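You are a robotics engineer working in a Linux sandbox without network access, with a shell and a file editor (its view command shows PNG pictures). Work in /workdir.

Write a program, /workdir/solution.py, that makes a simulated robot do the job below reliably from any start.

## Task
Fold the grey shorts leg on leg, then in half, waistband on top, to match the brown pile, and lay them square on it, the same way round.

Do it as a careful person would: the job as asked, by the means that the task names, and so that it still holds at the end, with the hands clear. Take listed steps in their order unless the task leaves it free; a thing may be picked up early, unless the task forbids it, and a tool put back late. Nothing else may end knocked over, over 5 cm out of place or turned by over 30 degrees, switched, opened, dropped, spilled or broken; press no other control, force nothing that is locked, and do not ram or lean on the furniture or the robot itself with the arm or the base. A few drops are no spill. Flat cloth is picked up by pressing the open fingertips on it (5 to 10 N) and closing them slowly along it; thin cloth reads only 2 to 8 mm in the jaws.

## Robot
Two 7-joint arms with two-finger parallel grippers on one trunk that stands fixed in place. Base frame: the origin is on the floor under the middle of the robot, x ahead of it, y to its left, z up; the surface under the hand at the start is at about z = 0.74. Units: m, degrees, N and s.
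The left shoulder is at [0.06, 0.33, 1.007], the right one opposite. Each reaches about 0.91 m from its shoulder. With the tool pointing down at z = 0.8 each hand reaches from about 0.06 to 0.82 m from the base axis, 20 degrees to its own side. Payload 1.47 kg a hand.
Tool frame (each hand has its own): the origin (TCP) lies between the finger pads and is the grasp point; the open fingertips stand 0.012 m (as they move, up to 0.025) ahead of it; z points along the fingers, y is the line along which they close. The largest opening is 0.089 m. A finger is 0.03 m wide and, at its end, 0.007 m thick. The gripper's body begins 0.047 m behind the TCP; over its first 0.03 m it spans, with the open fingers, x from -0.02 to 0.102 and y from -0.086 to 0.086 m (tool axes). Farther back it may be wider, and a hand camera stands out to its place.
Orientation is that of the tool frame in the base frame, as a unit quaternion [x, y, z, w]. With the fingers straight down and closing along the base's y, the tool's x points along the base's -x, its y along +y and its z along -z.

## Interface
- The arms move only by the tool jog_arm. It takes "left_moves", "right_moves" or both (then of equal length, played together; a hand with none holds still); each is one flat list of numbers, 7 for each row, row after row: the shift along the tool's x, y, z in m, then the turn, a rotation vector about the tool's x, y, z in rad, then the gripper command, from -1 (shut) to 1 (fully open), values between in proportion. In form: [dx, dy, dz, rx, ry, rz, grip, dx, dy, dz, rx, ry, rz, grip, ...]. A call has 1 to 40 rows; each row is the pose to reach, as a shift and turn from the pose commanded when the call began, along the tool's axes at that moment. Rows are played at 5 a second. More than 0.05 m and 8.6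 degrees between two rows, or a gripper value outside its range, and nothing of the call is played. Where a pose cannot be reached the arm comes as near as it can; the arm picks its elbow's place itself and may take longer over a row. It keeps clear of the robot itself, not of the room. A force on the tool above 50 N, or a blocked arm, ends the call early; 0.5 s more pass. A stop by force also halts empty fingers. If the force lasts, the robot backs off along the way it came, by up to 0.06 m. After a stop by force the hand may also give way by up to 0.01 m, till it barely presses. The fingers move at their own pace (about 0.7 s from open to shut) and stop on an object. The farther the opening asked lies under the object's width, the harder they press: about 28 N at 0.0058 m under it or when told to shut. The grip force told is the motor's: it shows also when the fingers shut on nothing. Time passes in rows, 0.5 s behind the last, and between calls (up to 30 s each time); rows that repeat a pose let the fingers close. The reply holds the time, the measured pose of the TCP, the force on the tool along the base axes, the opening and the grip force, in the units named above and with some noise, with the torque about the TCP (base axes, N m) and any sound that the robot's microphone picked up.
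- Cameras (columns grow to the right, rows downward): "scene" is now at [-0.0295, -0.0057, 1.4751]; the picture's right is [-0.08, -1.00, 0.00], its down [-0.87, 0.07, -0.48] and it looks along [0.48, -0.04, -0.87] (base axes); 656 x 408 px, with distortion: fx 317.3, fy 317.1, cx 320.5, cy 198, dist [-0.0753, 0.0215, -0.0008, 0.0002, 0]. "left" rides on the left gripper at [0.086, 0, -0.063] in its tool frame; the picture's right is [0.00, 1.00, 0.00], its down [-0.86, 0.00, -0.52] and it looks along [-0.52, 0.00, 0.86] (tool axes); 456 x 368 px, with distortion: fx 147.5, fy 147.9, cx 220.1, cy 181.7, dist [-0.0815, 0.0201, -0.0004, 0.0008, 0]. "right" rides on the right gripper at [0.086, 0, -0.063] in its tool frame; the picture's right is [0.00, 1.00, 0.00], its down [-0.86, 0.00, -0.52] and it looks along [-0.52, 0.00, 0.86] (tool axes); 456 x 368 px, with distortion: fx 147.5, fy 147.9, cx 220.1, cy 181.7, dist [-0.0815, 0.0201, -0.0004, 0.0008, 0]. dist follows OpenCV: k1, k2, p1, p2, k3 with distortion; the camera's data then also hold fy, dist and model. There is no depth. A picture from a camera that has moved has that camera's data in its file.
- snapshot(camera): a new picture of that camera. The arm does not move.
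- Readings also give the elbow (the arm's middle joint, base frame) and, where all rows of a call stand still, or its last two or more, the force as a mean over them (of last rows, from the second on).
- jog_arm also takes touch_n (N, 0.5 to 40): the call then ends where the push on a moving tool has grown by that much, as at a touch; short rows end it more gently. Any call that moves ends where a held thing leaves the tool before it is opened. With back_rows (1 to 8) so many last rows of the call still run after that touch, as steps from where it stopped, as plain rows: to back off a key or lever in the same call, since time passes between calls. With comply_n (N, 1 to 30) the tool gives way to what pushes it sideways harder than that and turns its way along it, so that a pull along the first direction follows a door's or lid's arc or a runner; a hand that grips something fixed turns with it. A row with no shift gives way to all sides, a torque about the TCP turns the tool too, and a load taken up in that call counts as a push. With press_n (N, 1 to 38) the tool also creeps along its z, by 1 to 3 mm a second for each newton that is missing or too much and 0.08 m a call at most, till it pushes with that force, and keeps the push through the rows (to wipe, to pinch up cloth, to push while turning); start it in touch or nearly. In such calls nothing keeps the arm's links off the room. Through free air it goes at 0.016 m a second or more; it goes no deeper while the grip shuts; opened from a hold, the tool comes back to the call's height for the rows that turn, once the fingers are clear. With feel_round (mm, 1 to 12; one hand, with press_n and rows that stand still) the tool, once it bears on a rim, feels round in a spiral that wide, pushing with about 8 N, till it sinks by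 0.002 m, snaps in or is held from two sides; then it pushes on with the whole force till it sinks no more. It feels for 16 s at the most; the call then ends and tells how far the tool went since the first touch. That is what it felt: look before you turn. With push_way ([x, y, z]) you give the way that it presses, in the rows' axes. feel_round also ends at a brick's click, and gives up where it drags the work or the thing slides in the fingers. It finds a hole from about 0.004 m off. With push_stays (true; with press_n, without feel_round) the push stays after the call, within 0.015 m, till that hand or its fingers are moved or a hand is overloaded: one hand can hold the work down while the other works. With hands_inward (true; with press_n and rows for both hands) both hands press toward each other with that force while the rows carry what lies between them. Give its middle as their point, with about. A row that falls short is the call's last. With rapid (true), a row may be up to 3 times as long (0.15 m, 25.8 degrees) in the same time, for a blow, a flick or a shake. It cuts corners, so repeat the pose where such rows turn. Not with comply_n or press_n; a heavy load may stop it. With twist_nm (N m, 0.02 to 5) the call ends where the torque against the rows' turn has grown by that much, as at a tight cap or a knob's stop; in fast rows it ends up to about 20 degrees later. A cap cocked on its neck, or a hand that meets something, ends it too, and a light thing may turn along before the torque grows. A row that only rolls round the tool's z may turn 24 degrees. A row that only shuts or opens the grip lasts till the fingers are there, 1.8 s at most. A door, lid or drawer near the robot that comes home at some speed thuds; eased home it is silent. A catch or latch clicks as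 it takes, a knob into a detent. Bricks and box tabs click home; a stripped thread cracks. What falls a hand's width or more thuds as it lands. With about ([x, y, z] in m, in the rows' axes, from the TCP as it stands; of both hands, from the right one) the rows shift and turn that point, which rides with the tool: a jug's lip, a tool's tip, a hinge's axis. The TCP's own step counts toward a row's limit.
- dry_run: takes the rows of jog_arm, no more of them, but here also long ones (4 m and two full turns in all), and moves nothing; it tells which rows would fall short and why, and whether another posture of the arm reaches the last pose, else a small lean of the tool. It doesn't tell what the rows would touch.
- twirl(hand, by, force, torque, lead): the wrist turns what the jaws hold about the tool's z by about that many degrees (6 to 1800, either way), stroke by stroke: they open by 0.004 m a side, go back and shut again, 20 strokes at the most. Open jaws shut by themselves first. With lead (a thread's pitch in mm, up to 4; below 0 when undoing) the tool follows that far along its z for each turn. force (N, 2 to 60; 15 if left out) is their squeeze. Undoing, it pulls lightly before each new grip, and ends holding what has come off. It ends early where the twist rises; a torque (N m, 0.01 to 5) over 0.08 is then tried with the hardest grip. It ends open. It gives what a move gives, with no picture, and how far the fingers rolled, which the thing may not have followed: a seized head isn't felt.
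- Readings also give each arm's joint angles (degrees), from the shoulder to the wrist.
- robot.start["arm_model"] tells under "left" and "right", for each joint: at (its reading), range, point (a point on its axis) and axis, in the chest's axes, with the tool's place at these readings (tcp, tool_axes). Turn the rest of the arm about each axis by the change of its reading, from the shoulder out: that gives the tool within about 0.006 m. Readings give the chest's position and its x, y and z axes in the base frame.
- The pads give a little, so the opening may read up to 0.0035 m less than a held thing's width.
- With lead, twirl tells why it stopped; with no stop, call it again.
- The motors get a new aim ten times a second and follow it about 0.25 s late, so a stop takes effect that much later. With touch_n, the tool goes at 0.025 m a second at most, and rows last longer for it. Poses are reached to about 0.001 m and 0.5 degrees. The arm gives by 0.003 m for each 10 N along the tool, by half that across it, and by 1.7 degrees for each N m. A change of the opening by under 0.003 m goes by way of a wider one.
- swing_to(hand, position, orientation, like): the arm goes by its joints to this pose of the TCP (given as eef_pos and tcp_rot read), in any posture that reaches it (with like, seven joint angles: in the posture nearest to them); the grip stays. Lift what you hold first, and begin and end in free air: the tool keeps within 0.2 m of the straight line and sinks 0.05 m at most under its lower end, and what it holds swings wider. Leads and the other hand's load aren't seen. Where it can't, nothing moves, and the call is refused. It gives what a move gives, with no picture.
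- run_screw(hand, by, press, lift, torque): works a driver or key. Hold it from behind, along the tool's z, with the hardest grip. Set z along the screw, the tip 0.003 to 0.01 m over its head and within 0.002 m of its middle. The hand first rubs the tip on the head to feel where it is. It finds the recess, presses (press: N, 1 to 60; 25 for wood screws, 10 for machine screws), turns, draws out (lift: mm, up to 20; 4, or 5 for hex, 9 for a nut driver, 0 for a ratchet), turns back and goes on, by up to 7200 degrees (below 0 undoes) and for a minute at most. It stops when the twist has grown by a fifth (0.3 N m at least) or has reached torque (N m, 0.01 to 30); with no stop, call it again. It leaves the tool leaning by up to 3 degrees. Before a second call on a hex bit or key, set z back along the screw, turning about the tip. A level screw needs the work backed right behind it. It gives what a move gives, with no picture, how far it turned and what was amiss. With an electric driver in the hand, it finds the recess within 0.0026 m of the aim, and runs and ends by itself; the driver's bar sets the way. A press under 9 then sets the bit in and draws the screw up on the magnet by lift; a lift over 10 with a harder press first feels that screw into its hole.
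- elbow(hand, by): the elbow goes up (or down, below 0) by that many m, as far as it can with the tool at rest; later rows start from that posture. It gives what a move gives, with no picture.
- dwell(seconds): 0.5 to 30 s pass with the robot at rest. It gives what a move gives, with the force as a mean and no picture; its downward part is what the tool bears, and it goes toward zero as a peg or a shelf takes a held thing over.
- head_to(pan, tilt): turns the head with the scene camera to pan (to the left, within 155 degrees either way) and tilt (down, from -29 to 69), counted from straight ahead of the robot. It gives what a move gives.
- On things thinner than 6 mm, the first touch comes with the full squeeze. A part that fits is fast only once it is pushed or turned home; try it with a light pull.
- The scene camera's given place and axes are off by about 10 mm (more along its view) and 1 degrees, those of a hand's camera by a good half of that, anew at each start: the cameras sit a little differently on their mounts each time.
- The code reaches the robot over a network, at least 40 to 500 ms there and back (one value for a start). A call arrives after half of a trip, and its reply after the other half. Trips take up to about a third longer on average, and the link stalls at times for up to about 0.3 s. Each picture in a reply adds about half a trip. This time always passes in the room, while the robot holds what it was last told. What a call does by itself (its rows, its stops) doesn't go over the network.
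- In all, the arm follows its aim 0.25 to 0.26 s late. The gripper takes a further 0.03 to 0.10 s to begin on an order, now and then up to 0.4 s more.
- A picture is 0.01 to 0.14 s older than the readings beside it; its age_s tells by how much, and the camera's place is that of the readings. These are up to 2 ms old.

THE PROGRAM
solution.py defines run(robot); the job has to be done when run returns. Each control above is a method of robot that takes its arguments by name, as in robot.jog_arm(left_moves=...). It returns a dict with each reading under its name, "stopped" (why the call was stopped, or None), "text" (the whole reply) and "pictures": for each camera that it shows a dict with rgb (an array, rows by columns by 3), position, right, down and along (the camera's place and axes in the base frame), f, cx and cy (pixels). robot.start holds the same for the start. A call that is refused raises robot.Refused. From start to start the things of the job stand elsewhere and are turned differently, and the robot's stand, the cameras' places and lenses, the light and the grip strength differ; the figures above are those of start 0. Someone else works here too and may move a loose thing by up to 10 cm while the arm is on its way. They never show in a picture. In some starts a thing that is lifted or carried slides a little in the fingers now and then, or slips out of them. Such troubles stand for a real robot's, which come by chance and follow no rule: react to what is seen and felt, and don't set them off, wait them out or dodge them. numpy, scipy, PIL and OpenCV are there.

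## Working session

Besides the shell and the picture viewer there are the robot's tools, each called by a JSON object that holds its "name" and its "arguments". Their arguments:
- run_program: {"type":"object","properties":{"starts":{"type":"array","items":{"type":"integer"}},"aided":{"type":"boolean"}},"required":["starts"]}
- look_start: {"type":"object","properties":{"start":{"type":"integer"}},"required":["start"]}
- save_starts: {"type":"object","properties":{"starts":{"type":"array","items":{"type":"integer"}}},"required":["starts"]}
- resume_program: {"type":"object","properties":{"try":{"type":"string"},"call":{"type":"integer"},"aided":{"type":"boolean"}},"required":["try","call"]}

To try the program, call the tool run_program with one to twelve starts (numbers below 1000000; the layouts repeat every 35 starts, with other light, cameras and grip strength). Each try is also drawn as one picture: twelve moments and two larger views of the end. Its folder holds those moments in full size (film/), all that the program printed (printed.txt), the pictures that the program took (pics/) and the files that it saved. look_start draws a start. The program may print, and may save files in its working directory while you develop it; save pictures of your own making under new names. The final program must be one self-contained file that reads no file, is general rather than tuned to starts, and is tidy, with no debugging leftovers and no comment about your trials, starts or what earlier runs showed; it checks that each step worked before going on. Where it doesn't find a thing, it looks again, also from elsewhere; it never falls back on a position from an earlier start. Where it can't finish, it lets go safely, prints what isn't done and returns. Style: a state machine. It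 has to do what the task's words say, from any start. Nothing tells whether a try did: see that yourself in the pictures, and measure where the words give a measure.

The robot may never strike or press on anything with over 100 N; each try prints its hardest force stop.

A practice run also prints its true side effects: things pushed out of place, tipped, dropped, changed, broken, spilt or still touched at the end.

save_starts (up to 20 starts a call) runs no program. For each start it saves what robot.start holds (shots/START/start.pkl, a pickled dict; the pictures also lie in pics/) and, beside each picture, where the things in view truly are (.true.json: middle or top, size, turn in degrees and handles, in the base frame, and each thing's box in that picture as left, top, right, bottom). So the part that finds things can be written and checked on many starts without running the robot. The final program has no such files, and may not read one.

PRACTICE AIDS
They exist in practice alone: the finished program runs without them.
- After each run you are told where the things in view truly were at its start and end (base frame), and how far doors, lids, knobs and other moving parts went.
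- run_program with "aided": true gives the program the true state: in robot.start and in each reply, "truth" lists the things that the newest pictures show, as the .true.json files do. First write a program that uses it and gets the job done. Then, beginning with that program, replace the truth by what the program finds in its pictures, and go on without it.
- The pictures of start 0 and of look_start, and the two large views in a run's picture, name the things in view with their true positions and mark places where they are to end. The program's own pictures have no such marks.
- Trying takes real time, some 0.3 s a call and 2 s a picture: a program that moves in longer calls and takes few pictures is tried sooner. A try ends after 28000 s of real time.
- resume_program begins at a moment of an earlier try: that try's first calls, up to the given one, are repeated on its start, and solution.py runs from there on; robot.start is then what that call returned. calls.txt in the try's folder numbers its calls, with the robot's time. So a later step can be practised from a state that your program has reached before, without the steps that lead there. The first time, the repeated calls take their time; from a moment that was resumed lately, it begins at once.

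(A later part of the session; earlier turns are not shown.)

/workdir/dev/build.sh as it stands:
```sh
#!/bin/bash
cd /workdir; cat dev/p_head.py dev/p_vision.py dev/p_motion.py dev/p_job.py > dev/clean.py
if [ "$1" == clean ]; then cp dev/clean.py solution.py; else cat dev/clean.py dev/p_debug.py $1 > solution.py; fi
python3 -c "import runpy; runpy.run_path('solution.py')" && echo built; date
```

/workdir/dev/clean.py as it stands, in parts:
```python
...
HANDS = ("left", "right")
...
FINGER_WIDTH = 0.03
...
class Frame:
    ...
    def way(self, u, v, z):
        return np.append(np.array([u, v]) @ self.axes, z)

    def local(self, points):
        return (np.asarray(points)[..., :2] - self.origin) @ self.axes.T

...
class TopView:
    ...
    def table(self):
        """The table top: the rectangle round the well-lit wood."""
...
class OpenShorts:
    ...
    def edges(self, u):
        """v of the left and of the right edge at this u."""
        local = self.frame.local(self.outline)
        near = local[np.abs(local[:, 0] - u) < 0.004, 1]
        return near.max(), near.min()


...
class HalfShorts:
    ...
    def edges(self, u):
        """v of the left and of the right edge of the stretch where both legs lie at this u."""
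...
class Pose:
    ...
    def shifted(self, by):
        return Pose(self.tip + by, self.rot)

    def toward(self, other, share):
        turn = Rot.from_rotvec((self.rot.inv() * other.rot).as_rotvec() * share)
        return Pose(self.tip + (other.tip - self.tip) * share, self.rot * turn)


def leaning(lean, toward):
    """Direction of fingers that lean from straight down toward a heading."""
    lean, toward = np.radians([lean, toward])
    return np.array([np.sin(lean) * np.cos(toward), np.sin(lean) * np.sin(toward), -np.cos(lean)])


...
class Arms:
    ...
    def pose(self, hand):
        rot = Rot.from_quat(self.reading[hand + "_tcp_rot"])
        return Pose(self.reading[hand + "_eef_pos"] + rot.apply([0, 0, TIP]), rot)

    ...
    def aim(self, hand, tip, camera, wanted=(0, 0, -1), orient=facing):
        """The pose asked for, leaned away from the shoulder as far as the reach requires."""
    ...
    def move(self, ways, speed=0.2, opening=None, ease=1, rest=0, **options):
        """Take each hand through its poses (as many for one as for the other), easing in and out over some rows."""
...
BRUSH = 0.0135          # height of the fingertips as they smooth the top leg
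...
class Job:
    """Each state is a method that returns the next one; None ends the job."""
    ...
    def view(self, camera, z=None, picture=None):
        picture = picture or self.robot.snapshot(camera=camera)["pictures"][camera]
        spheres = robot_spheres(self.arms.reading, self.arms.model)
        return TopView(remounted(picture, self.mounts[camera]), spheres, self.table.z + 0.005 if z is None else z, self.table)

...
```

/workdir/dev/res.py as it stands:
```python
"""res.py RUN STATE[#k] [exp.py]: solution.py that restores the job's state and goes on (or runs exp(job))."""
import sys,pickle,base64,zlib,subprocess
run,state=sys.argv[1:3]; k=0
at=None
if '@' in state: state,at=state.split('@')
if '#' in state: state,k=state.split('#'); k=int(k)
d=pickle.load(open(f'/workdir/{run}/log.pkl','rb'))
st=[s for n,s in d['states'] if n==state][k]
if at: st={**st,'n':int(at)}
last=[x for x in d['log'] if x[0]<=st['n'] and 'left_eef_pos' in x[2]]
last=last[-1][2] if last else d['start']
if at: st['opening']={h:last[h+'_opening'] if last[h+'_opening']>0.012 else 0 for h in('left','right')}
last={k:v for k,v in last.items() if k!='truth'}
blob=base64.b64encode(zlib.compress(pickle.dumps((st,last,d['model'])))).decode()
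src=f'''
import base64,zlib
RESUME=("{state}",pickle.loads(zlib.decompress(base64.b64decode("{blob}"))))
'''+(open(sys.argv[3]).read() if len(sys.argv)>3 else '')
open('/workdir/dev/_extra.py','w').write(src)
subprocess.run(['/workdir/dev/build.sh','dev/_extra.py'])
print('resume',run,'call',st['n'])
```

```bash
cd /workdir && ls runs | tr '\n' ' '; echo; cat runs/027_start390/calls.txt | head -30; cat runs/027_start390/pics/010_scene.json; cat dev/half.py; cat dev/mont.py; cat dev/fin.py; cat dev/hem.py
```

```text
004_start4 005_start4 006_start4 007_start4 008_start4 009_start4 010_start25 010_start28 011_start28 012_start0 012_start1 012_start16 012_start18 012_start19 012_start2 012_start25 012_start28 012_start3 012_start30 012_start5 012_start6 013_start40 013_start42 013_start43 013_start44 013_start45 013_start46 013_start47 013_start48 013_start54 013_start60 013_start62 013_start63 015_start124 015_start130 015_start159 015_start165 015_start194 015_start200 015_start229 015_start264 015_start299 015_start334 015_start89 015_start95 016_start89 017_start0 017_start1 017_start10 017_start2 017_start25 017_start3 017_start4 017_start5 017_start6 017_start7 017_start8 017_start9 018_start10 018_start124 018_start159 018_start19 018_start25 018_start4 018_start5 018_start6 018_start7 018_start8 018_start89 018_start9 019_start10 019_start124 019_start159 019_start19 019_start25 019_start4 019_start5 019_start6 019_start7 019_start8 019_start89 019_start9 020_start159 021_start159 022_start350 022_start351 022_start352 022_start353 022_start354 022_start355 022_start356 022_start357 022_start358 022_start359 022_start360 022_start361 023_start362 023_start363 023_start364 023_start365 023_start366 023_start367 023_start368 023_start369 023_start370 023_start371 023_start372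 023_start373 024_start374 024_start375 024_start376 024_start377 024_start378 024_start379 024_start380 024_start381 024_start382 024_start383 024_start384 025_start378 026_start378 027_start385 027_start387 027_start390 027_start397 027_start403 027_start404 027_start409 027_start410 027_start412 027_start413 027_start414 027_start448 
1 4.1 s swing_to
2 7.9 s swing_to
3 9.1 s head_to
4 9.2 s snapshot
5 9.3 s snapshot
6 9.5 s snapshot
7 9.9 s snapshot
8 11.1 s head_to
9 11.2 s snapshot
10 15.0 s jog_arm
11 17.8 s jog_arm
12 19.2 s jog_arm
13 19.2 s snapshot
14 22.9 s jog_arm
15 25.5 s jog_arm
16 31.1 s jog_arm
17 33.6 s jog_arm
18 34.6 s jog_arm
19 36.7 s jog_arm
20 40.0 s jog_arm
21 42.4 s jog_arm
22 44.5 s jog_arm
23 44.6 s snapshot
24 48.2 s jog_arm
25 50.7 s jog_arm
26 51.7 s jog_arm
27 57.7 s jog_arm
28 58.8 s jog_arm
29 60.6 s jog_arm
30 64.1 s jog_arm
{"position": [-0.026, -0.0107, 1.479], "right": [-0.1393, -0.9903, 0.0], "down": [-0.8407, 0.1182, -0.5285], "along": [0.5234, -0.0736, -0.8489], "f": 328.9, "cx": 320.5, "cy": 198.0, "fy": 328.7, "dist": [-0.0753, 0.0215, -0.0008, 0.0002, 0], "model": "radial", "age_s": 0.039}"""half.py PREFIX: the shorts after the first fold (rectified scene view) and the true corner gaps."""
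from t_ch import *
ims=[]
for r in sorted(glob.glob(f'/workdir/runs/{sys.argv[1]}*'),key=lambda r:int(r.split('start')[-1])):
    d=pickle.load(open(r+'/log.pkl','rb')); S=d['states']; names=[n for n,_ in S]
    k=[i for i,n in enumerate(names) if n=='survey']; k=[i for i in k if i and names[i-1]=='smooth'] or k[-1:]
    n0=S[k[0]][1]['n']; J=un(S[k[0]][1]['job'])
    snaps=[(n,x) for n,kk,x in d['log'] if kk=='snapshot' and x['camera']=='scene']; pics=sorted(glob.glob(r+'/pics/*_scene.png'))[1:]
    (n,x),p=[(s,p) for s,p in zip(snaps,pics) if s[0]>n0][0]
    pic=remounted(load(p),J['mounts']['scene']); F=J['open'].frame
    U,V=np.meshgrid(np.linspace(0.53,-0.04,380),np.linspace(0.05,-0.37,280) if names[k[0]-1]=='smooth' else np.linspace(0.37,-0.37,280),indexing='ij')
    c,w,_=project(pic,np.dstack([F.world(np.dstack([U,V])),np.full(U.shape,0.746)]))
    im=cv2.remap(pic['rgb'],c.astype(np.float32),w.astype(np.float32),cv2.INTER_CUBIC)[:,:,::-1]; im=np.clip(im*(125/np.median(im[150:250,90:150])),0,255).astype(np.uint8)
    cv2.putText(im,r.split('start')[-1],(4,14),0,0.5,(0,0,255),1); ims.append(im)
    t=x.get('truth')
    if t:
        g=[y for y in (t['things'] if isinstance(t,dict) else t) if 'grey' in y['name']][0]; c=np.array(g['own_corners'])
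        print(r.split('start')[-1],'hem',np.round((F.local(c[0])-F.local(c[1]))*1000),c[0,2],'waist',np.round((F.local(c[3])-F.local(c[2]))*1000),'neck v',round(F.local(g['neck'])[1]*1000))
ims+=[ims[0]*0]*(-len(ims)%4)
cv2.imwrite('/workdir/out/h.png',np.vstack([np.hstack(ims[i:i+4]) for i in range(0,len(ims),4)]))
import pickle, numpy as np, cv2, json
ims=[]
for i in range(35):
    s=pickle.load(open(f'shots/{i}/start.pkl','rb'))
    im=s['pictures']['scene']['rgb'][:,:,::-1].copy()
    cv2.putText(im,str(i),(10,390),0,1,(0,255,255),2)
    ims.append(im)
    t=json.load(open(f'shots/{i}/pics/000_scene.true.json'))
    print(i,[(x['name'],x['centre'],x.get('own_corners'),x.get('top_z')) for x in t['things']], s['head pan, tilt'])
ims.append(np.zeros_like(ims[0]))
for k in range(4):
    a=ims[k*9:k*9+9]
    cv2.imwrite(f'out/m{k}.png',np.vstack([np.hstack(a[r*3:r*3+3]) for r in range(3)]))
"""fin.py PREFIX cam index [box] : one crop per try, labelled"""
import sys,glob
from PIL import Image,ImageDraw
pre,cam,k=sys.argv[1],sys.argv[2],int(sys.argv[3])
box=tuple(map(int,sys.argv[4:8])) if len(sys.argv)>4 else (135,95,315,275)
runs=sorted(glob.glob(f'/workdir/runs/{pre}*'),key=lambda r:int(r.split('start')[-1]))
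cols=4; w=360; h=int(w*(box[3]-box[1])/(box[2]-box[0]))
W=Image.new('RGB',(w*cols,h*((len(runs)+cols-1)//cols)))
for i,r in enumerate(runs):
    ps=sorted(glob.glob(f'{r}/pics/*_{cam}.png'))
    try: im=Image.open(ps[k]).convert('RGB').crop(box).resize((w,h),Image.LANCZOS)
    except IndexError: continue
    ImageDraw.Draw(im).text((4,4),r.split('start')[-1],fill=(255,255,0)); W.paste(im,(w*(i%cols),h*(i//cols)))
W.save('/workdir/out/s.png')
"""hem.py PREFIX: true corners through the second fold, in the pile's (or half's) frame."""
from t_ch import *
for r in sorted(glob.glob(f'/workdir/runs/{sys.argv[1]}*'),key=lambda r:int(r.split('start')[-1])):
    d=pickle.load(open(r+'/log.pkl','rb')); S=d['states']; names=[n for n,_ in S]
    J=un(S[-1][1]['job']); 
    if 'lay' not in names: continue
    print(r.split('/')[-1], 'pile_z',round(J['pile_z'],3))
    n0=S[names.index('take_middle')][1]['n']
    for n,k,x in d['log']:
        if n>n0 and k=='snapshot' and x.get('truth'):
            t=x['truth']; g=[y for y in (t['things'] if isinstance(t,dict) else t) if 'grey' in y['name']]
            if not g: continue
            st=[nm for nm,s in S if s['n']<n][-1]
            if x['camera']=='right' and st!='inspect': continue
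            F=J['half'].frame if st=='take_middle' else J['pile'].frame
            c=np.array(g[0]['own_corners']+[g[0]['neck']]); L=np.c_[F.local(c),c[:,2]-0.74]*1000
            print('  ',st.ljust(11),' '.join(str(np.round(p).astype(int)).replace('  ',' ') for p in L))
```

```bash
cd /workdir && cat > dev/x_sm.py <<'EOF'
def _only_fold():
    def stop(self):
        self.view("right"); return None
    stop.__name__='measure_pile'; Job.measure_pile=stop
_only_fold()
EOF
dev/build.sh dev/x_sm.py
```

```text
built
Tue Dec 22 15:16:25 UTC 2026
```

{"name": "run_program", "arguments": {"starts": [390], "aided": true}}

```text
start 390: the program ran to its end; ended at 121 s after 56 calls; force stops 0; side effects: none; picture: runs/028_start390/film.png
truly, at the start (base frame, m): grey work shorts middle [0.503, 0.02, 0.743], its own corners (two of the hem, then the upper outer ends) [[0.244, 0.32, 0.746], [0.288, -0.313, 0.746], [0.758, -0.161, 0.747], [0.73, 0.231, 0.751]], the middle of its top edge [0.744, 0.037, 0.742], 100% lying open; folded brown shorts middle [0.522, -0.528, 0.764], turned -95.0 degrees; folded brown shorts middle [0.528, -0.523, 0.748], turned -97.0 degrees
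truly, at the end (base frame, m): grey work shorts middle [0.511, -0.125, 0.745], its own corners (two of the hem, then the upper outer ends) [[0.285, -0.305, 0.758], [0.289, -0.314, 0.742], [0.758, -0.158, 0.744], [0.745, -0.164, 0.761]], the middle of its top edge [0.742, 0.026, 0.752], 51% lying open; folded brown shorts middle [0.522, -0.528, 0.764], turned -95.0 degrees; folded brown shorts middle [0.528, -0.523, 0.748], turned -97.0 degrees
Not done: fold them in half; lay them square on the pile
```

```bash
cd /workdir && sed -n '/^smooth/,$p' runs/028_start390/debug.txt | cut -c1-220; diff <(cut -d' ' -f1-4 runs/028_start390/calls.txt) <(head -56 runs/027_start390/calls.txt) | head -60
```

```text
smooth
   [31] jog_arm t=64.8 L [ 0.509 -0.043  0.789] o=0.2/22 F=[ 0.  0. -0.] | R [ 0.522 -0.15   0.775] o=0.0/22 F=[-0.  0. -0.] 
   [32] jog_arm t=67.9 L [ 0.511 -0.046  0.767] o=0.2/23 F=[-0.  0.  2.] touch
   [33] jog_arm t=70.7 R [ 0.527 -0.26   0.823] o=0.0/23 F=[ 0.  0. -0.] 
   [34] jog_arm t=72.4 L [ 0.512 -0.046  0.836] o=0.2/23 F=[ 0. -1.  0.] | R [ 0.525 -0.229  0.851] o=0.0/23 F=[ 0. -1. -0.] 
   [35] jog_arm t=74.2 L [ 0.392 -0.08   0.79 ] o=0.2/23 F=[-1. -2. -0.] | R [ 0.399 -0.187  0.778] o=0.0/23 F=[-0.  1. -0.] 
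   [36] jog_arm t=77.2 L [ 0.392 -0.08   0.768] o=0.2/23 F=[-0. -0.  2.] touch
   [37] jog_arm t=80.0 R [ 0.405 -0.294  0.824] o=0.0/23 F=[0. 0. 0.] 
   [38] jog_arm t=81.8 L [ 0.39  -0.08   0.835] o=0.2/23 F=[ 0. -0.  0.] | R [ 0.403 -0.264  0.85 ] o=0.0/23 F=[ 1.  1. -1.] 
   [39] jog_arm t=84.4 L [ 0.627 -0.     0.791] o=0.2/22 F=[1. 1. 0.] | R [ 0.633 -0.106  0.778] o=0.0/23 F=[-1.  0.  1.] 
   [40] jog_arm t=87.5 L [0.627 0.    0.767] o=0.2/23 F=[-0.  0.  1.] touch
   [41] jog_arm t=90.3 R [ 0.64  -0.214  0.823] o=0.0/22 F=[-1.  0. -0.] 
   [42] jog_arm t=92.0 L [ 0.625 -0.001  0.835] o=0.2/22 F=[-1. -1.  1.] | R [ 0.637 -0.184  0.851] o=0.0/23 F=[-0. -1.  0.] 
   [43] jog_arm t=94.9 L [ 0.296 -0.096  0.79 ] o=0.2/23 F=[ 0. -0. -0.] | R [ 0.301 -0.202  0.78 ] o=0.0/22 F=[ 0. -1.  0.] 
   [44] jog_arm t=98.0 L [ 0.297 -0.096  0.767] o=0.2/23 F=[-1.  1.  1.] touch
   [45] jog_arm t=101.1 R [ 0.31  -0.311  0.823] o=0.0/22 F=[-0. -1.  0.] 
   [46] jog_arm t=102.9 L [ 0.296 -0.097  0.835] o=0.2/23 F=[-0.  0.  0.] | R [ 0.309 -0.279  0.851] o=0.0/22 F=[-0.  0.  0.] 
   [47] jog_arm t=106.5 L [0.723 0.032 0.791] o=0.2/23 F=[1. 0. 0.] | R [ 0.728 -0.073  0.782] o=0.0/22 F=[-0. -0.  0.] 
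   [48] jog_arm t=109.3 L [0.723 0.032 0.771] o=0.2/23 F=[-0. -1.  0.] touch
   [49] jog_arm t=111.8 R [ 0.737 -0.163  0.825] o=0.0/23 F=[ 0. -0.  0.] 
   [50] jog_arm t=113.4 L [0.724 0.032 0.836] o=0.2/23 F=[0. 0. 0.] | R [ 0.733 -0.132  0.849] o=0.0/23 F=[-0.  0.  0.] 
   [51] jog_arm t=114.7 L [0.724 0.033 0.896] o=0.2/23 F=[-0.  0.  0.] | R [ 0.734 -0.132  0.908] o=0.0/22 F=[-0. -0.  1.] 
survey
   [52] swing_to t=116.5 L [0.519 0.27  1.105] o=0.2/23 F=[-0. -1. -0.] | R [ 0.734 -0.132  0.908] o=0.0/23 F=[-0.  0. -1.] 
   [53] swing_to t=119.3 L [0.52  0.27  1.105] o=0.2/23 F=[ 0.  0. -1.] | R [ 0.521 -0.269  1.105] o=0.0/22 F=[0. 0. 0.] 
   [54] head_to t=120.3 L [0.52  0.27  1.105] o=0.2/23 F=[ 0. -0.  1.] | R [ 0.52  -0.269  1.105] o=0.0/23 F=[ 0. -0.  1.] 
   [55] snapshot {'camera': 'scene'}
       truth [0.511, -0.125, 0.745] own [[0.285, -0.305, 0.758], [0.289, -0.314, 0.742], [0.758, -0.158, 0.744], [0.745, -0.164, 0.761]] neck [0.742, 0.026, 0.752] top 0.77 open 0.51
    open Frame(origin=array([0.271, 0.003]), yaw=3.7488654556348138) {'left': array([0.249, 0.316]), 'right': array([ 0.292, -0.31 ])} {'left': array([0.739, 0.226]), 'right': array([ 0.76 , -0.155])} 0.7402444254833409
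    half Frame(origin=array([0.743, 0.028]), yaw=np.float64(5.707589573268398))
measure_pile
   [56] snapshot {'camera': 'right'}
Not done: fold them in half; lay them square on the pile
real time 360.99163269996643
1c1
< 1 4.0 s swing_to
---
> 1 4.1 s swing_to
4c4
< 4 9.1 s snapshot
---
> 4 9.2 s snapshot
6,56c6,56
< 6 9.4 s snapshot
< 7 9.8 s snapshot
< 8 11.0 s head_to
< 9 11.0 s snapshot
< 10 14.1 s jog_arm
< 11 17.0 s jog_arm
< 12 18.4 s jog_arm
< 13 18.4 s snapshot
< 14 22.2 s jog_arm
< 15 24.8 s jog_arm
< 16 30.3 s jog_arm
< 17 32.6 s jog_arm
< 18 33.5 s jog_arm
< 19 35.5 s jog_arm
< 20 38.1 s jog_arm
< 21 40.4 s jog_arm
< 22 41.8 s jog_arm
< 23 41.9 s snapshot
< 24 45.4 s jog_arm
< 25 48.1 s jog_arm
< 26 49.1 s jog_arm
< 27 55.0 s jog_arm
< 28 56.0 s jog_arm
< 29 57.9 s jog_arm
< 30 61.4 s jog_arm
< 31 64.8 s jog_arm
< 32 67.9 s jog_arm
< 33 70.7 s jog_arm
< 34 72.4 s jog_arm
< 35 74.2 s jog_arm
< 36 77.2 s jog_arm
< 37 80.0 s jog_arm
< 38 81.8 s jog_arm
< 39 84.4 s jog_arm
< 40 87.5 s jog_arm
< 41 90.3 s jog_arm
< 42 92.0 s jog_arm
< 43 94.9 s jog_arm
< 44 98.0 s jog_arm
< 45 101.1 s jog_arm
< 46 102.9 s jog_arm
< 47 106.5 s jog_arm
< 48 109.3 s jog_arm
< 49 111.8 s jog_arm
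< 50 113.4 s jog_arm
< 51 114.7 s jog_arm
< 52 116.5 s swing_to
< 53 119.3 s swing_to
< 54 120.3 s head_to
< 55 120.4 s snapshot
< 56 120.6 s snapshot
```

```bash
cd /workdir && cat > dev/x2.py <<'EOF'
def exp(job):
    arms, frame, z = job.arms, job.open.frame, job.table.z
    arms.reading = job.robot._r.start; arms.opening={h:0 for h in HANDS}
    def snap():
        for c in ('right','left','scene'): job.robot.snapshot(camera=c)
    snap()
    u = frame.local(job.open.waist["right"])[0]*0.04
    edge = job.open.edges(u)[1]; held = min(edge + 0.2, -0.015)
    over = arms.aim("left", frame.at(u, held, z + 0.075), frame.yaw, leaning(35, frame.yaw - 90))
    r = arms.aim("right", frame.at(u, held-0.09, z + BRUSH+0.055), frame.yaw)
    a={h:arms.pose(h) for h in HANDS}
    for s in (0.25,0.5,1.0):
        arms.move({'left':a['left'].toward(over,s),'right':a['right'].toward(r,s)}); snap()
EOF
python3 dev/res.py runs/028_start390 smooth@42 dev/x2.py
```

```text
built
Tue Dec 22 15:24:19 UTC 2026
resume runs/028_start390 call 42
```

{"name": "resume_program", "arguments": {"try": "runs/027_start390", "call": 42, "aided": true}}

```text
start 390: the program ran to its end; ended at 102 s after 15 calls; force stops 0; side effects: none; picture: runs/029_start390/film.png
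truly, at the start (base frame, m): grey work shorts middle [0.503, 0.02, 0.743], its own corners (two of the hem, then the upper outer ends) [[0.244, 0.32, 0.746], [0.288, -0.313, 0.746], [0.758, -0.161, 0.747], [0.73, 0.231, 0.751]], the middle of its top edge [0.744, 0.037, 0.742], 100% lying open; folded brown shorts middle [0.522, -0.528, 0.764], turned -95.0 degrees; folded brown shorts middle [0.528, -0.523, 0.748], turned -97.0 degrees
truly, at the end (base frame, m): grey work shorts middle [0.51, -0.126, 0.748], its own corners (two of the hem, then the upper outer ends) [[0.298, -0.301, 0.753], [0.289, -0.314, 0.742], [0.757, -0.159, 0.745], [0.683, -0.171, 0.756]], the middle of its top edge [0.728, -0.025, 0.769], 50% lying open; folded brown shorts middle [0.522, -0.528, 0.764], turned -95.0 degrees; folded brown shorts middle [0.528, -0.523, 0.748], turned -97.0 degrees
```

```bash
cd /workdir; ls runs/029_start390/pics | grep png | tr '\n' ' '; cat runs/029_start390/debug.txt | cut -c1-220; python3 -c "
from PIL import Image
import glob
d='runs/029_start390/pics/'
W=Image.new('RGB',(456*4,368*2+400))
for r,c in enumerate(('right','left','scene')):
    fs=sorted(glob.glob(d+'*_'+c+'.png'))[-4:]
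    for k,f in enumerate(fs):
        im=Image.open(f).convert('RGB')
        if c=='scene': im=im.crop((220,60,448,260)).resize((456,400),Image.LANCZOS)
        W.paste(im,(456*k,368*r))
W.save('out/s.png')
"
```

```text
057_right.png 058_left.png 059_scene.png 061_right.png 062_left.png 063_scene.png 065_right.png 066_left.png 067_scene.png 069_right.png 070_left.png 071_scene.png        THING folded brown shorts [0.528, -0.523, 0.748] -97.0
       THING folded brown shorts [0.522, -0.528, 0.764] -95.0
   [43] snapshot {'camera': 'right'}
   [44] snapshot {'camera': 'left'}
   [45] snapshot {'camera': 'scene'}
       truth [0.513, -0.125, 0.753] own [[0.298, -0.301, 0.753], [0.289, -0.314, 0.742], [0.757, -0.16, 0.745], [0.716, -0.16, 0.775]] neck [0.741, 0.0, 0.777] top 0.835 open 0.5
   [46] jog_arm t=98.0 L [ 0.546 -0.018  0.834] o=0.0/23 F=[-0.  1. -1.] | R [ 0.558 -0.194  0.849] o=0.1/23 F=[ 0. -1.  0.] 
   [47] snapshot {'camera': 'right'}
   [48] snapshot {'camera': 'left'}
   [49] snapshot {'camera': 'scene'}
       truth [0.51, -0.126, 0.748] own [[0.298, -0.301, 0.753], [0.289, -0.314, 0.742], [0.757, -0.159, 0.745], [0.683, -0.171, 0.756]] neck [0.728, -0.025, 0.769] top 0.804 open 0.5
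   [50] jog_arm t=99.8 L [ 0.46  -0.047  0.835] o=0.0/23 F=[-0. -1. -0.] | R [ 0.47  -0.195  0.841] o=0.1/23 F=[-1.  0. -0.] 
   [51] snapshot {'camera': 'right'}
   [52] snapshot {'camera': 'left'}
   [53] snapshot {'camera': 'scene'}
       truth [0.51, -0.126, 0.748] own [[0.298, -0.301, 0.753], [0.289, -0.314, 0.742], [0.757, -0.159, 0.745], [0.683, -0.171, 0.756]] neck [0.728, -0.025, 0.769] top 0.804 open 0.5
   [54] jog_arm t=101.8 L [ 0.298 -0.096  0.835] o=0.0/23 F=[ 0. -0.  0.] | R [ 0.305 -0.201  0.834] o=0.1/22 F=[0. 0. 0.] 
   [55] snapshot {'camera': 'right'}
   [56] snapshot {'camera': 'left'}
   [57] snapshot {'camera': 'scene'}
       truth [0.51, -0.126, 0.748] own [[0.298, -0.301, 0.753], [0.289, -0.314, 0.742], [0.757, -0.159, 0.745], [0.683, -0.171, 0.756]] neck [0.728, -0.025, 0.769] top 0.804 open 0.5
real time 24.768772840499878
```

View /workdir/out/s.png

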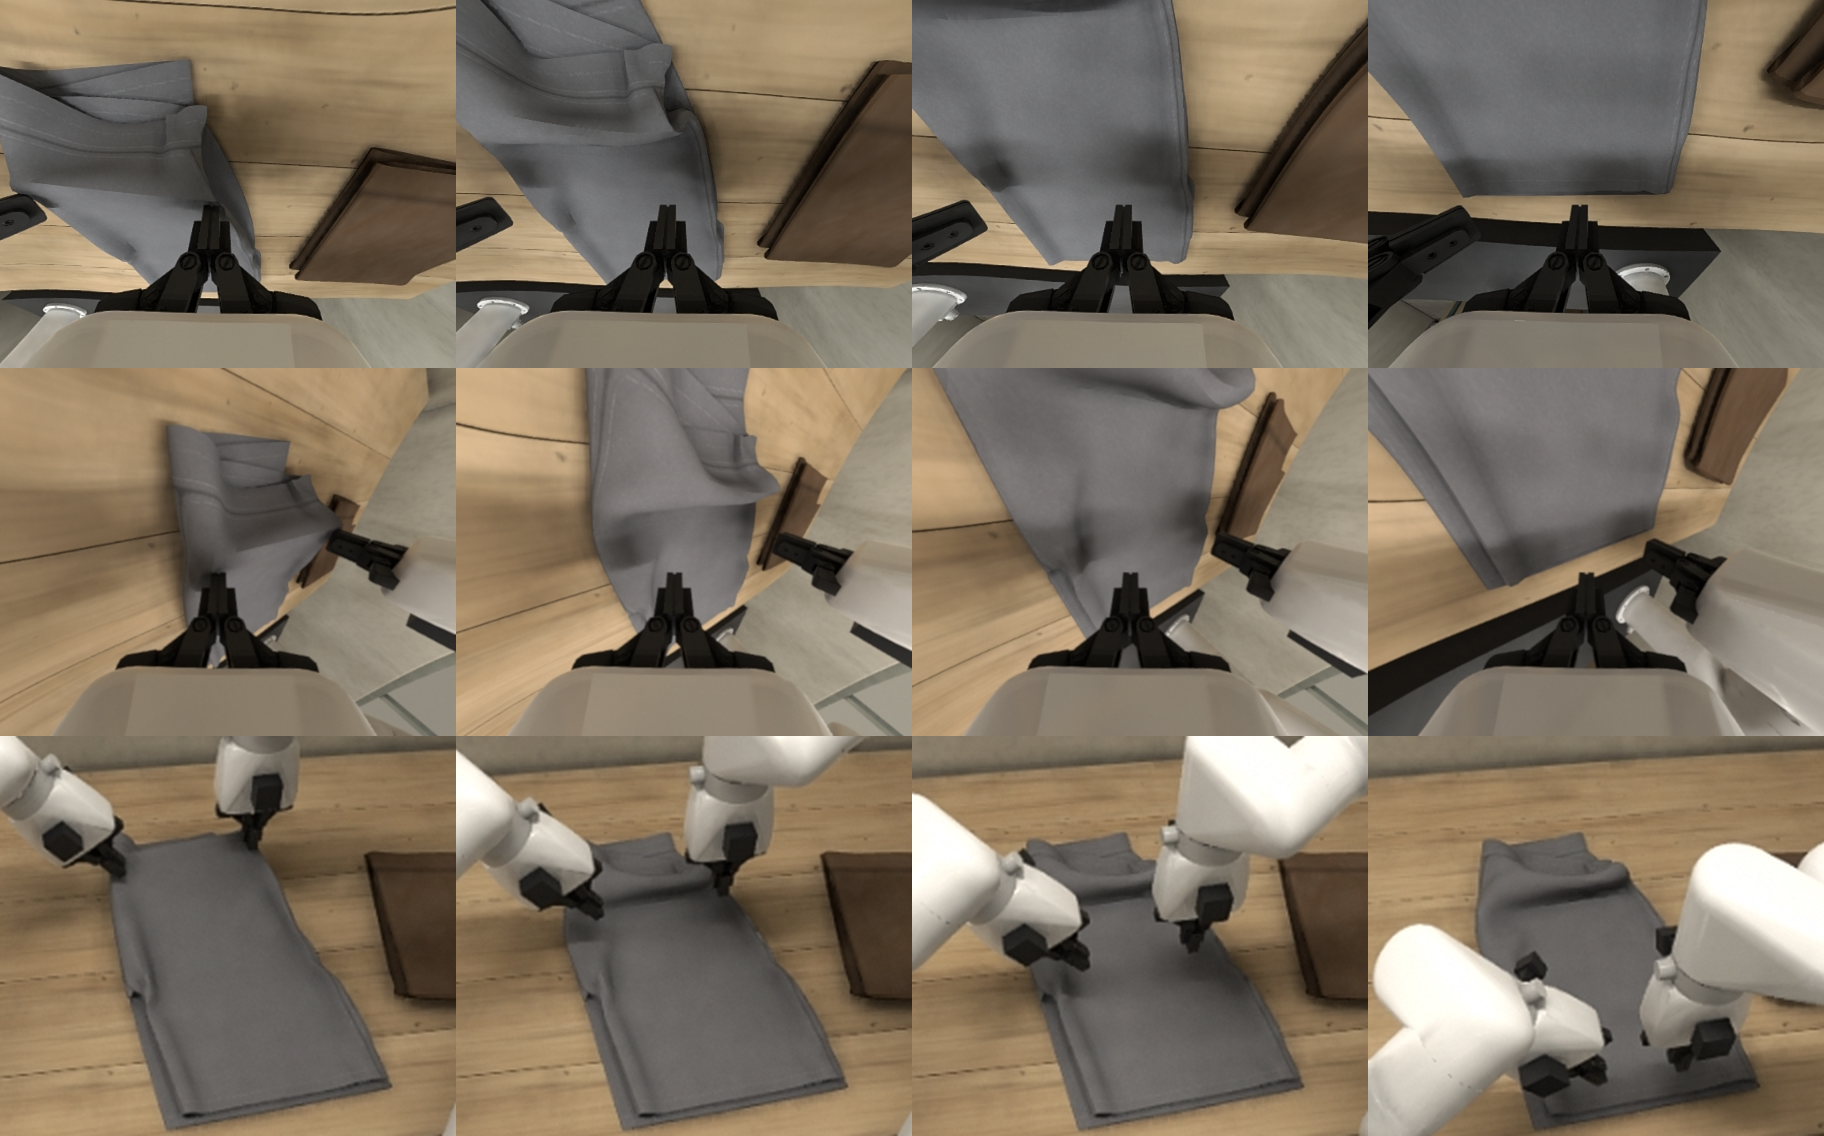

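```bash
cd /workdir && cat > dev/x2.py <<'EOF'
def exp(job):
    arms, frame, z = job.arms, job.open.frame, job.table.z
    arms.reading = job.robot._r.start; arms.opening={h:0 for h in HANDS}
    def snap():
        for c in ('right','left','scene'): job.robot.snapshot(camera=c)
    snap()
    u = frame.local(job.open.waist["right"])[0]*0.74
    edge = job.open.edges(u)[1]; held = min(edge + 0.2, -0.015)
    over = arms.aim("left", frame.at(u, held, z + 0.075), frame.yaw, leaning(35, frame.yaw - 90))
    stroke = [arms.aim("right", frame.at(u, v, z + BRUSH), frame.yaw) for v in np.linspace(held - 0.09, edge, 3)]
    stroke = [p.shifted([0, 0, FINGER_WIDTH / 2 * abs(p.rot.apply([1, 0, 0])[2])]) for p in stroke]
    arms.move({"right": stroke[1:]}, speed=0.08); snap()
    arms.move({"right": stroke[-1].shifted([0, 0, 0.045])}, speed=0.08); snap()
    arms.move({"left": over, "right": arms.aim("right", frame.at(u, edge + 0.03, z + 0.085), frame.yaw)}, speed=0.08); snap()
EOF
python3 dev/res.py runs/028_start390 smooth@40 dev/x2.py
cat > dev/tri.py <<'EOF'
"""tri.py RUN [n]: last n triples of right, left and scene pictures"""
import sys,glob
from PIL import Image
d=f'/workdir/runs/{sys.argv[1]}/pics/'; n=int(sys.argv[2]) if len(sys.argv)>2 else 4
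W=Image.new('RGB',(400*n,320*2+350))
for r,c in enumerate(('right','left','scene')):
    for k,f in enumerate(sorted(glob.glob(d+'*_'+c+'.png'))[-n:]):
        im=Image.open(f).convert('RGB')
        im=im.crop((220,60,448,260)).resize((400,350),Image.LANCZOS) if c=='scene' else im.crop((100 if c=='right' else 140,60,350 if c=='right' else 390,260)).resize((400,320),Image.LANCZOS)
        W.paste(im,(400*k,320*r))
W.save('/workdir/out/s.png')
EOF
```

```text
built
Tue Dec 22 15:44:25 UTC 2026
resume runs/028_start390 call 40
```

{"name": "resume_program", "arguments": {"try": "runs/027_start390", "call": 40, "aided": true}}

```text
start 390: the program ran to its end; ended at 98 s after 15 calls; force stops 0; side effects: none; picture: runs/030_start390/film.png
truly, at the start (base frame, m): grey work shorts middle [0.503, 0.02, 0.743], its own corners (two of the hem, then the upper outer ends) [[0.244, 0.32, 0.746], [0.288, -0.313, 0.746], [0.758, -0.161, 0.747], [0.73, 0.231, 0.751]], the middle of its top edge [0.744, 0.037, 0.742], 100% lying open; folded brown shorts middle [0.522, -0.528, 0.764], turned -95.0 degrees; folded brown shorts middle [0.528, -0.523, 0.748], turned -97.0 degrees
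truly, at the end (base frame, m): grey work shorts middle [0.51, -0.123, 0.746], its own corners (two of the hem, then the upper outer ends) [[0.283, -0.294, 0.757], [0.289, -0.314, 0.742], [0.757, -0.16, 0.745], [0.742, -0.15, 0.759]], the middle of its top edge [0.742, 0.03, 0.755], 51% lying open; folded brown shorts middle [0.528, -0.523, 0.748], turned -97.0 degrees; folded brown shorts middle [0.522, -0.528, 0.764], turned -95.0 degrees
```

```bash
cd /workdir; grep -v snapshot runs/030_start390/debug.txt | cut -c1-220; python3 dev/tri.py 030_start390
```

```text
       THING folded brown shorts [0.528, -0.523, 0.748] -97.0
       THING folded brown shorts [0.522, -0.528, 0.764] -95.0
       truth [0.51, -0.122, 0.746] own [[0.283, -0.293, 0.758], [0.289, -0.314, 0.742], [0.757, -0.16, 0.745], [0.742, -0.147, 0.762]] neck [0.742, 0.03, 0.756] top 0.774 open 0.51
   [44] jog_arm t=94.1 R [ 0.639 -0.214  0.778] o=0.1/23 F=[-0.  0.  0.] 
       truth [0.51, -0.123, 0.746] own [[0.283, -0.294, 0.757], [0.289, -0.314, 0.742], [0.757, -0.16, 0.745], [0.741, -0.15, 0.759]] neck [0.742, 0.029, 0.756] top 0.773 open 0.51
   [48] jog_arm t=95.8 R [ 0.639 -0.213  0.825] o=0.1/22 F=[-0.  0. -0.] 
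       truth [0.51, -0.123, 0.746] own [[0.283, -0.293, 0.757], [0.289, -0.314, 0.742], [0.757, -0.16, 0.745], [0.742, -0.149, 0.759]] neck [0.742, 0.029, 0.756] top 0.773 open 0.51
   [52] jog_arm t=97.8 L [ 0.624 -0.001  0.836] o=0.0/22 F=[ 1.  0. -1.] | R [ 0.638 -0.185  0.85 ] o=0.1/22 F=[ 0. -0.  0.] 
       truth [0.51, -0.123, 0.746] own [[0.283, -0.294, 0.757], [0.289, -0.314, 0.742], [0.757, -0.16, 0.745], [0.742, -0.15, 0.759]] neck [0.742, 0.03, 0.755] top 0.775 open 0.51
real time 32.43274116516113
```

View /workdir/out/s.png

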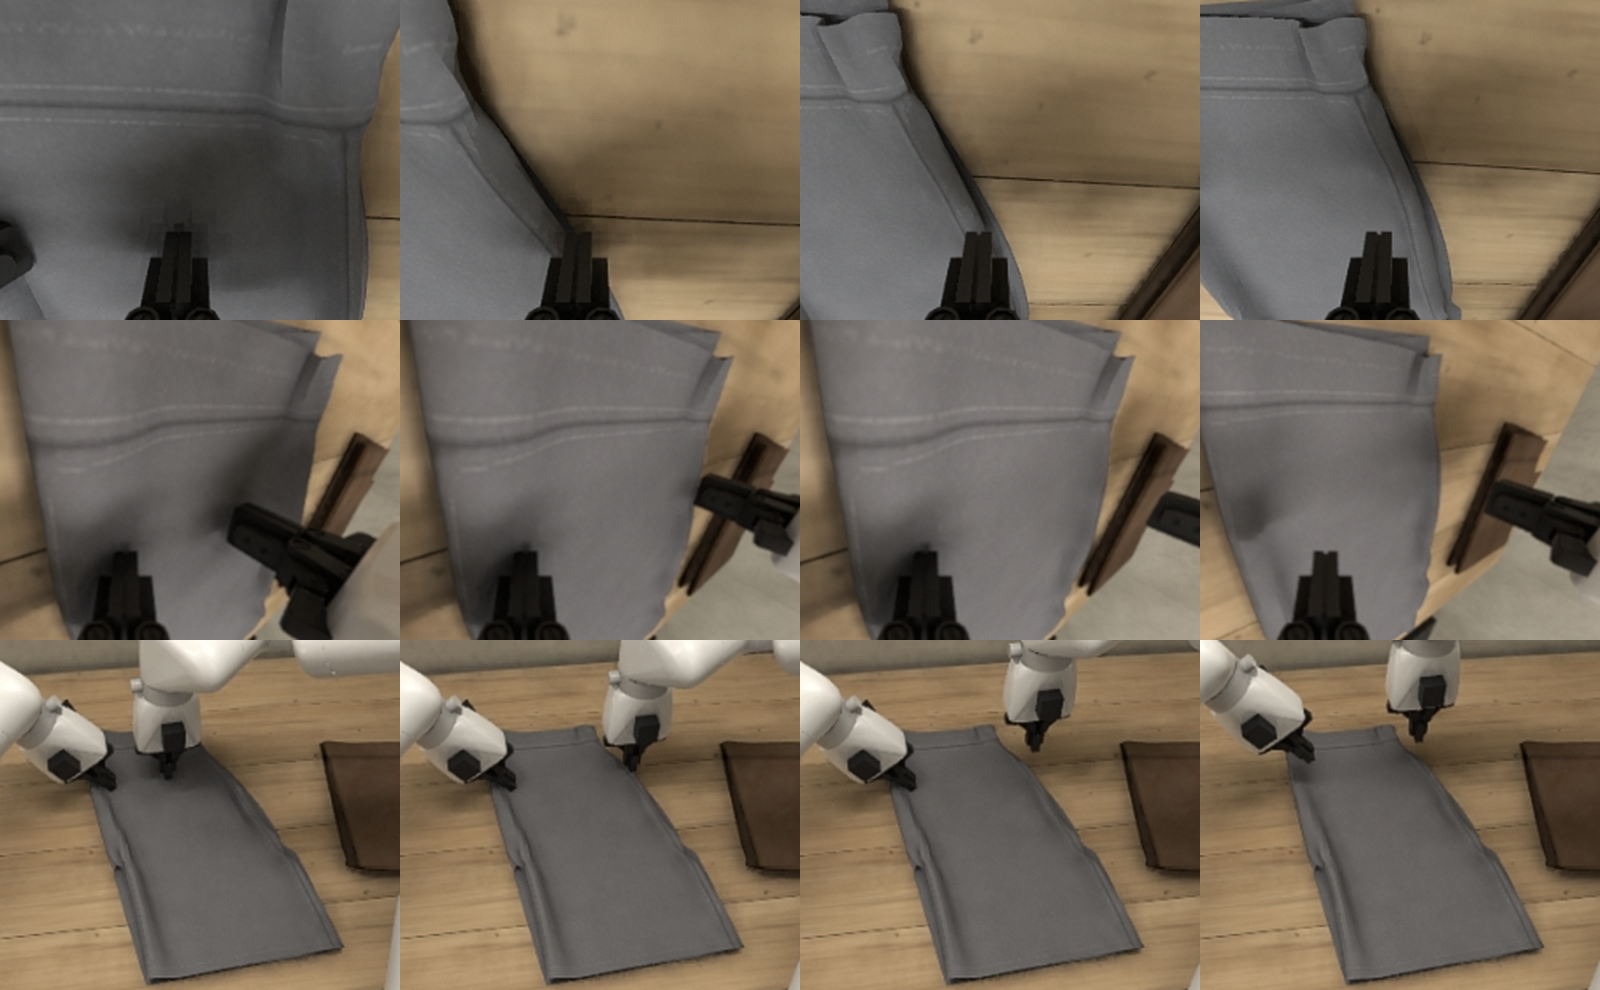

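```bash
cd /workdir && cat > dev/x2.py <<'EOF'
def exp(job):
    arms, frame, z = job.arms, job.open.frame, job.table.z
    arms.reading = job.robot._r.start; arms.opening={h:0 for h in HANDS}
    def snap():
        for c in ('right','left','scene'): job.robot.snapshot(camera=c)
    snap()
    u = frame.local(job.open.waist["right"])[0]*0.74
    edge = job.open.edges(u)[1]; held = min(edge + 0.2, -0.015)
    over = arms.aim("left", frame.at(u, held, z + 0.075), frame.yaw, leaning(35, frame.yaw - 90))
    arms.move({"right": arms.pose("right").shifted(frame.way(0,0.02,0))}, speed=0.08); snap()
    arms.move({"right": arms.pose("right").shifted(frame.way(0,0.02,0))}, speed=0.08); snap()
    arms.move({"left": over, "right": arms.aim("right", frame.at(u, edge + 0.04, z + 0.085), frame.yaw)}, speed=0.08); snap()
EOF
python3 dev/res.py runs/028_start390 smooth@41 dev/x2.py
```

```text
built
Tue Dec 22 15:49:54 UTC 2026
resume runs/028_start390 call 41
```

{"name": "resume_program", "arguments": {"try": "runs/027_start390", "call": 41, "aided": true}}

```text
start 390: the program ran to its end; ended at 100 s after 15 calls; force stops 0; side effects: none; picture: runs/031_start390/film.png
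truly, at the start (base frame, m): grey work shorts middle [0.503, 0.02, 0.743], its own corners (two of the hem, then the upper outer ends) [[0.244, 0.32, 0.746], [0.288, -0.313, 0.746], [0.758, -0.161, 0.747], [0.73, 0.231, 0.751]], the middle of its top edge [0.744, 0.037, 0.742], 100% lying open; folded brown shorts middle [0.522, -0.528, 0.764], turned -95.0 degrees; folded brown shorts middle [0.528, -0.523, 0.748], turned -97.0 degrees
truly, at the end (base frame, m): grey work shorts middle [0.51, -0.125, 0.746], its own corners (two of the hem, then the upper outer ends) [[0.283, -0.296, 0.755], [0.289, -0.314, 0.742], [0.757, -0.16, 0.744], [0.73, -0.162, 0.754]], the middle of its top edge [0.742, 0.019, 0.761], 51% lying open; folded brown shorts middle [0.528, -0.523, 0.748], turned -97.0 degrees; folded brown shorts middle [0.522, -0.528, 0.764], turned -95.0 degrees
```

```bash
cd /workdir; grep -v snapshot runs/031_start390/debug.txt | cut -c1-220; python3 dev/tri.py 031_start390
```

```text
       THING folded brown shorts [0.528, -0.523, 0.748] -97.0
       THING folded brown shorts [0.522, -0.528, 0.764] -95.0
       truth [0.51, -0.127, 0.748] own [[0.282, -0.296, 0.755], [0.289, -0.314, 0.742], [0.757, -0.16, 0.745], [0.727, -0.171, 0.762]] neck [0.738, 0.004, 0.767] top 0.803 open 0.5
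   [45] jog_arm t=95.9 R [ 0.638 -0.192  0.822] o=0.1/23 F=[-0.  2. -1.] 
       truth [0.51, -0.125, 0.747] own [[0.282, -0.296, 0.755], [0.289, -0.314, 0.742], [0.757, -0.16, 0.745], [0.726, -0.165, 0.758]] neck [0.741, 0.012, 0.763] top 0.804 open 0.5
   [49] jog_arm t=97.3 R [ 0.638 -0.174  0.824] o=0.1/23 F=[-1.  1. -0.] 
       truth [0.51, -0.124, 0.746] own [[0.283, -0.296, 0.755], [0.289, -0.314, 0.742], [0.757, -0.16, 0.745], [0.728, -0.162, 0.755]] neck [0.741, 0.018, 0.762] top 0.782 open 0.51
   [53] jog_arm t=99.4 L [ 0.626 -0.001  0.836] o=0.0/23 F=[ 0. -0.  0.] | R [ 0.637 -0.174  0.85 ] o=0.1/23 F=[-0. -1.  0.] 
       truth [0.51, -0.125, 0.746] own [[0.283, -0.296, 0.755], [0.289, -0.314, 0.742], [0.757, -0.16, 0.744], [0.73, -0.162, 0.754]] neck [0.742, 0.019, 0.761] top 0.779 open 0.51
real time 30.63765788078308
```

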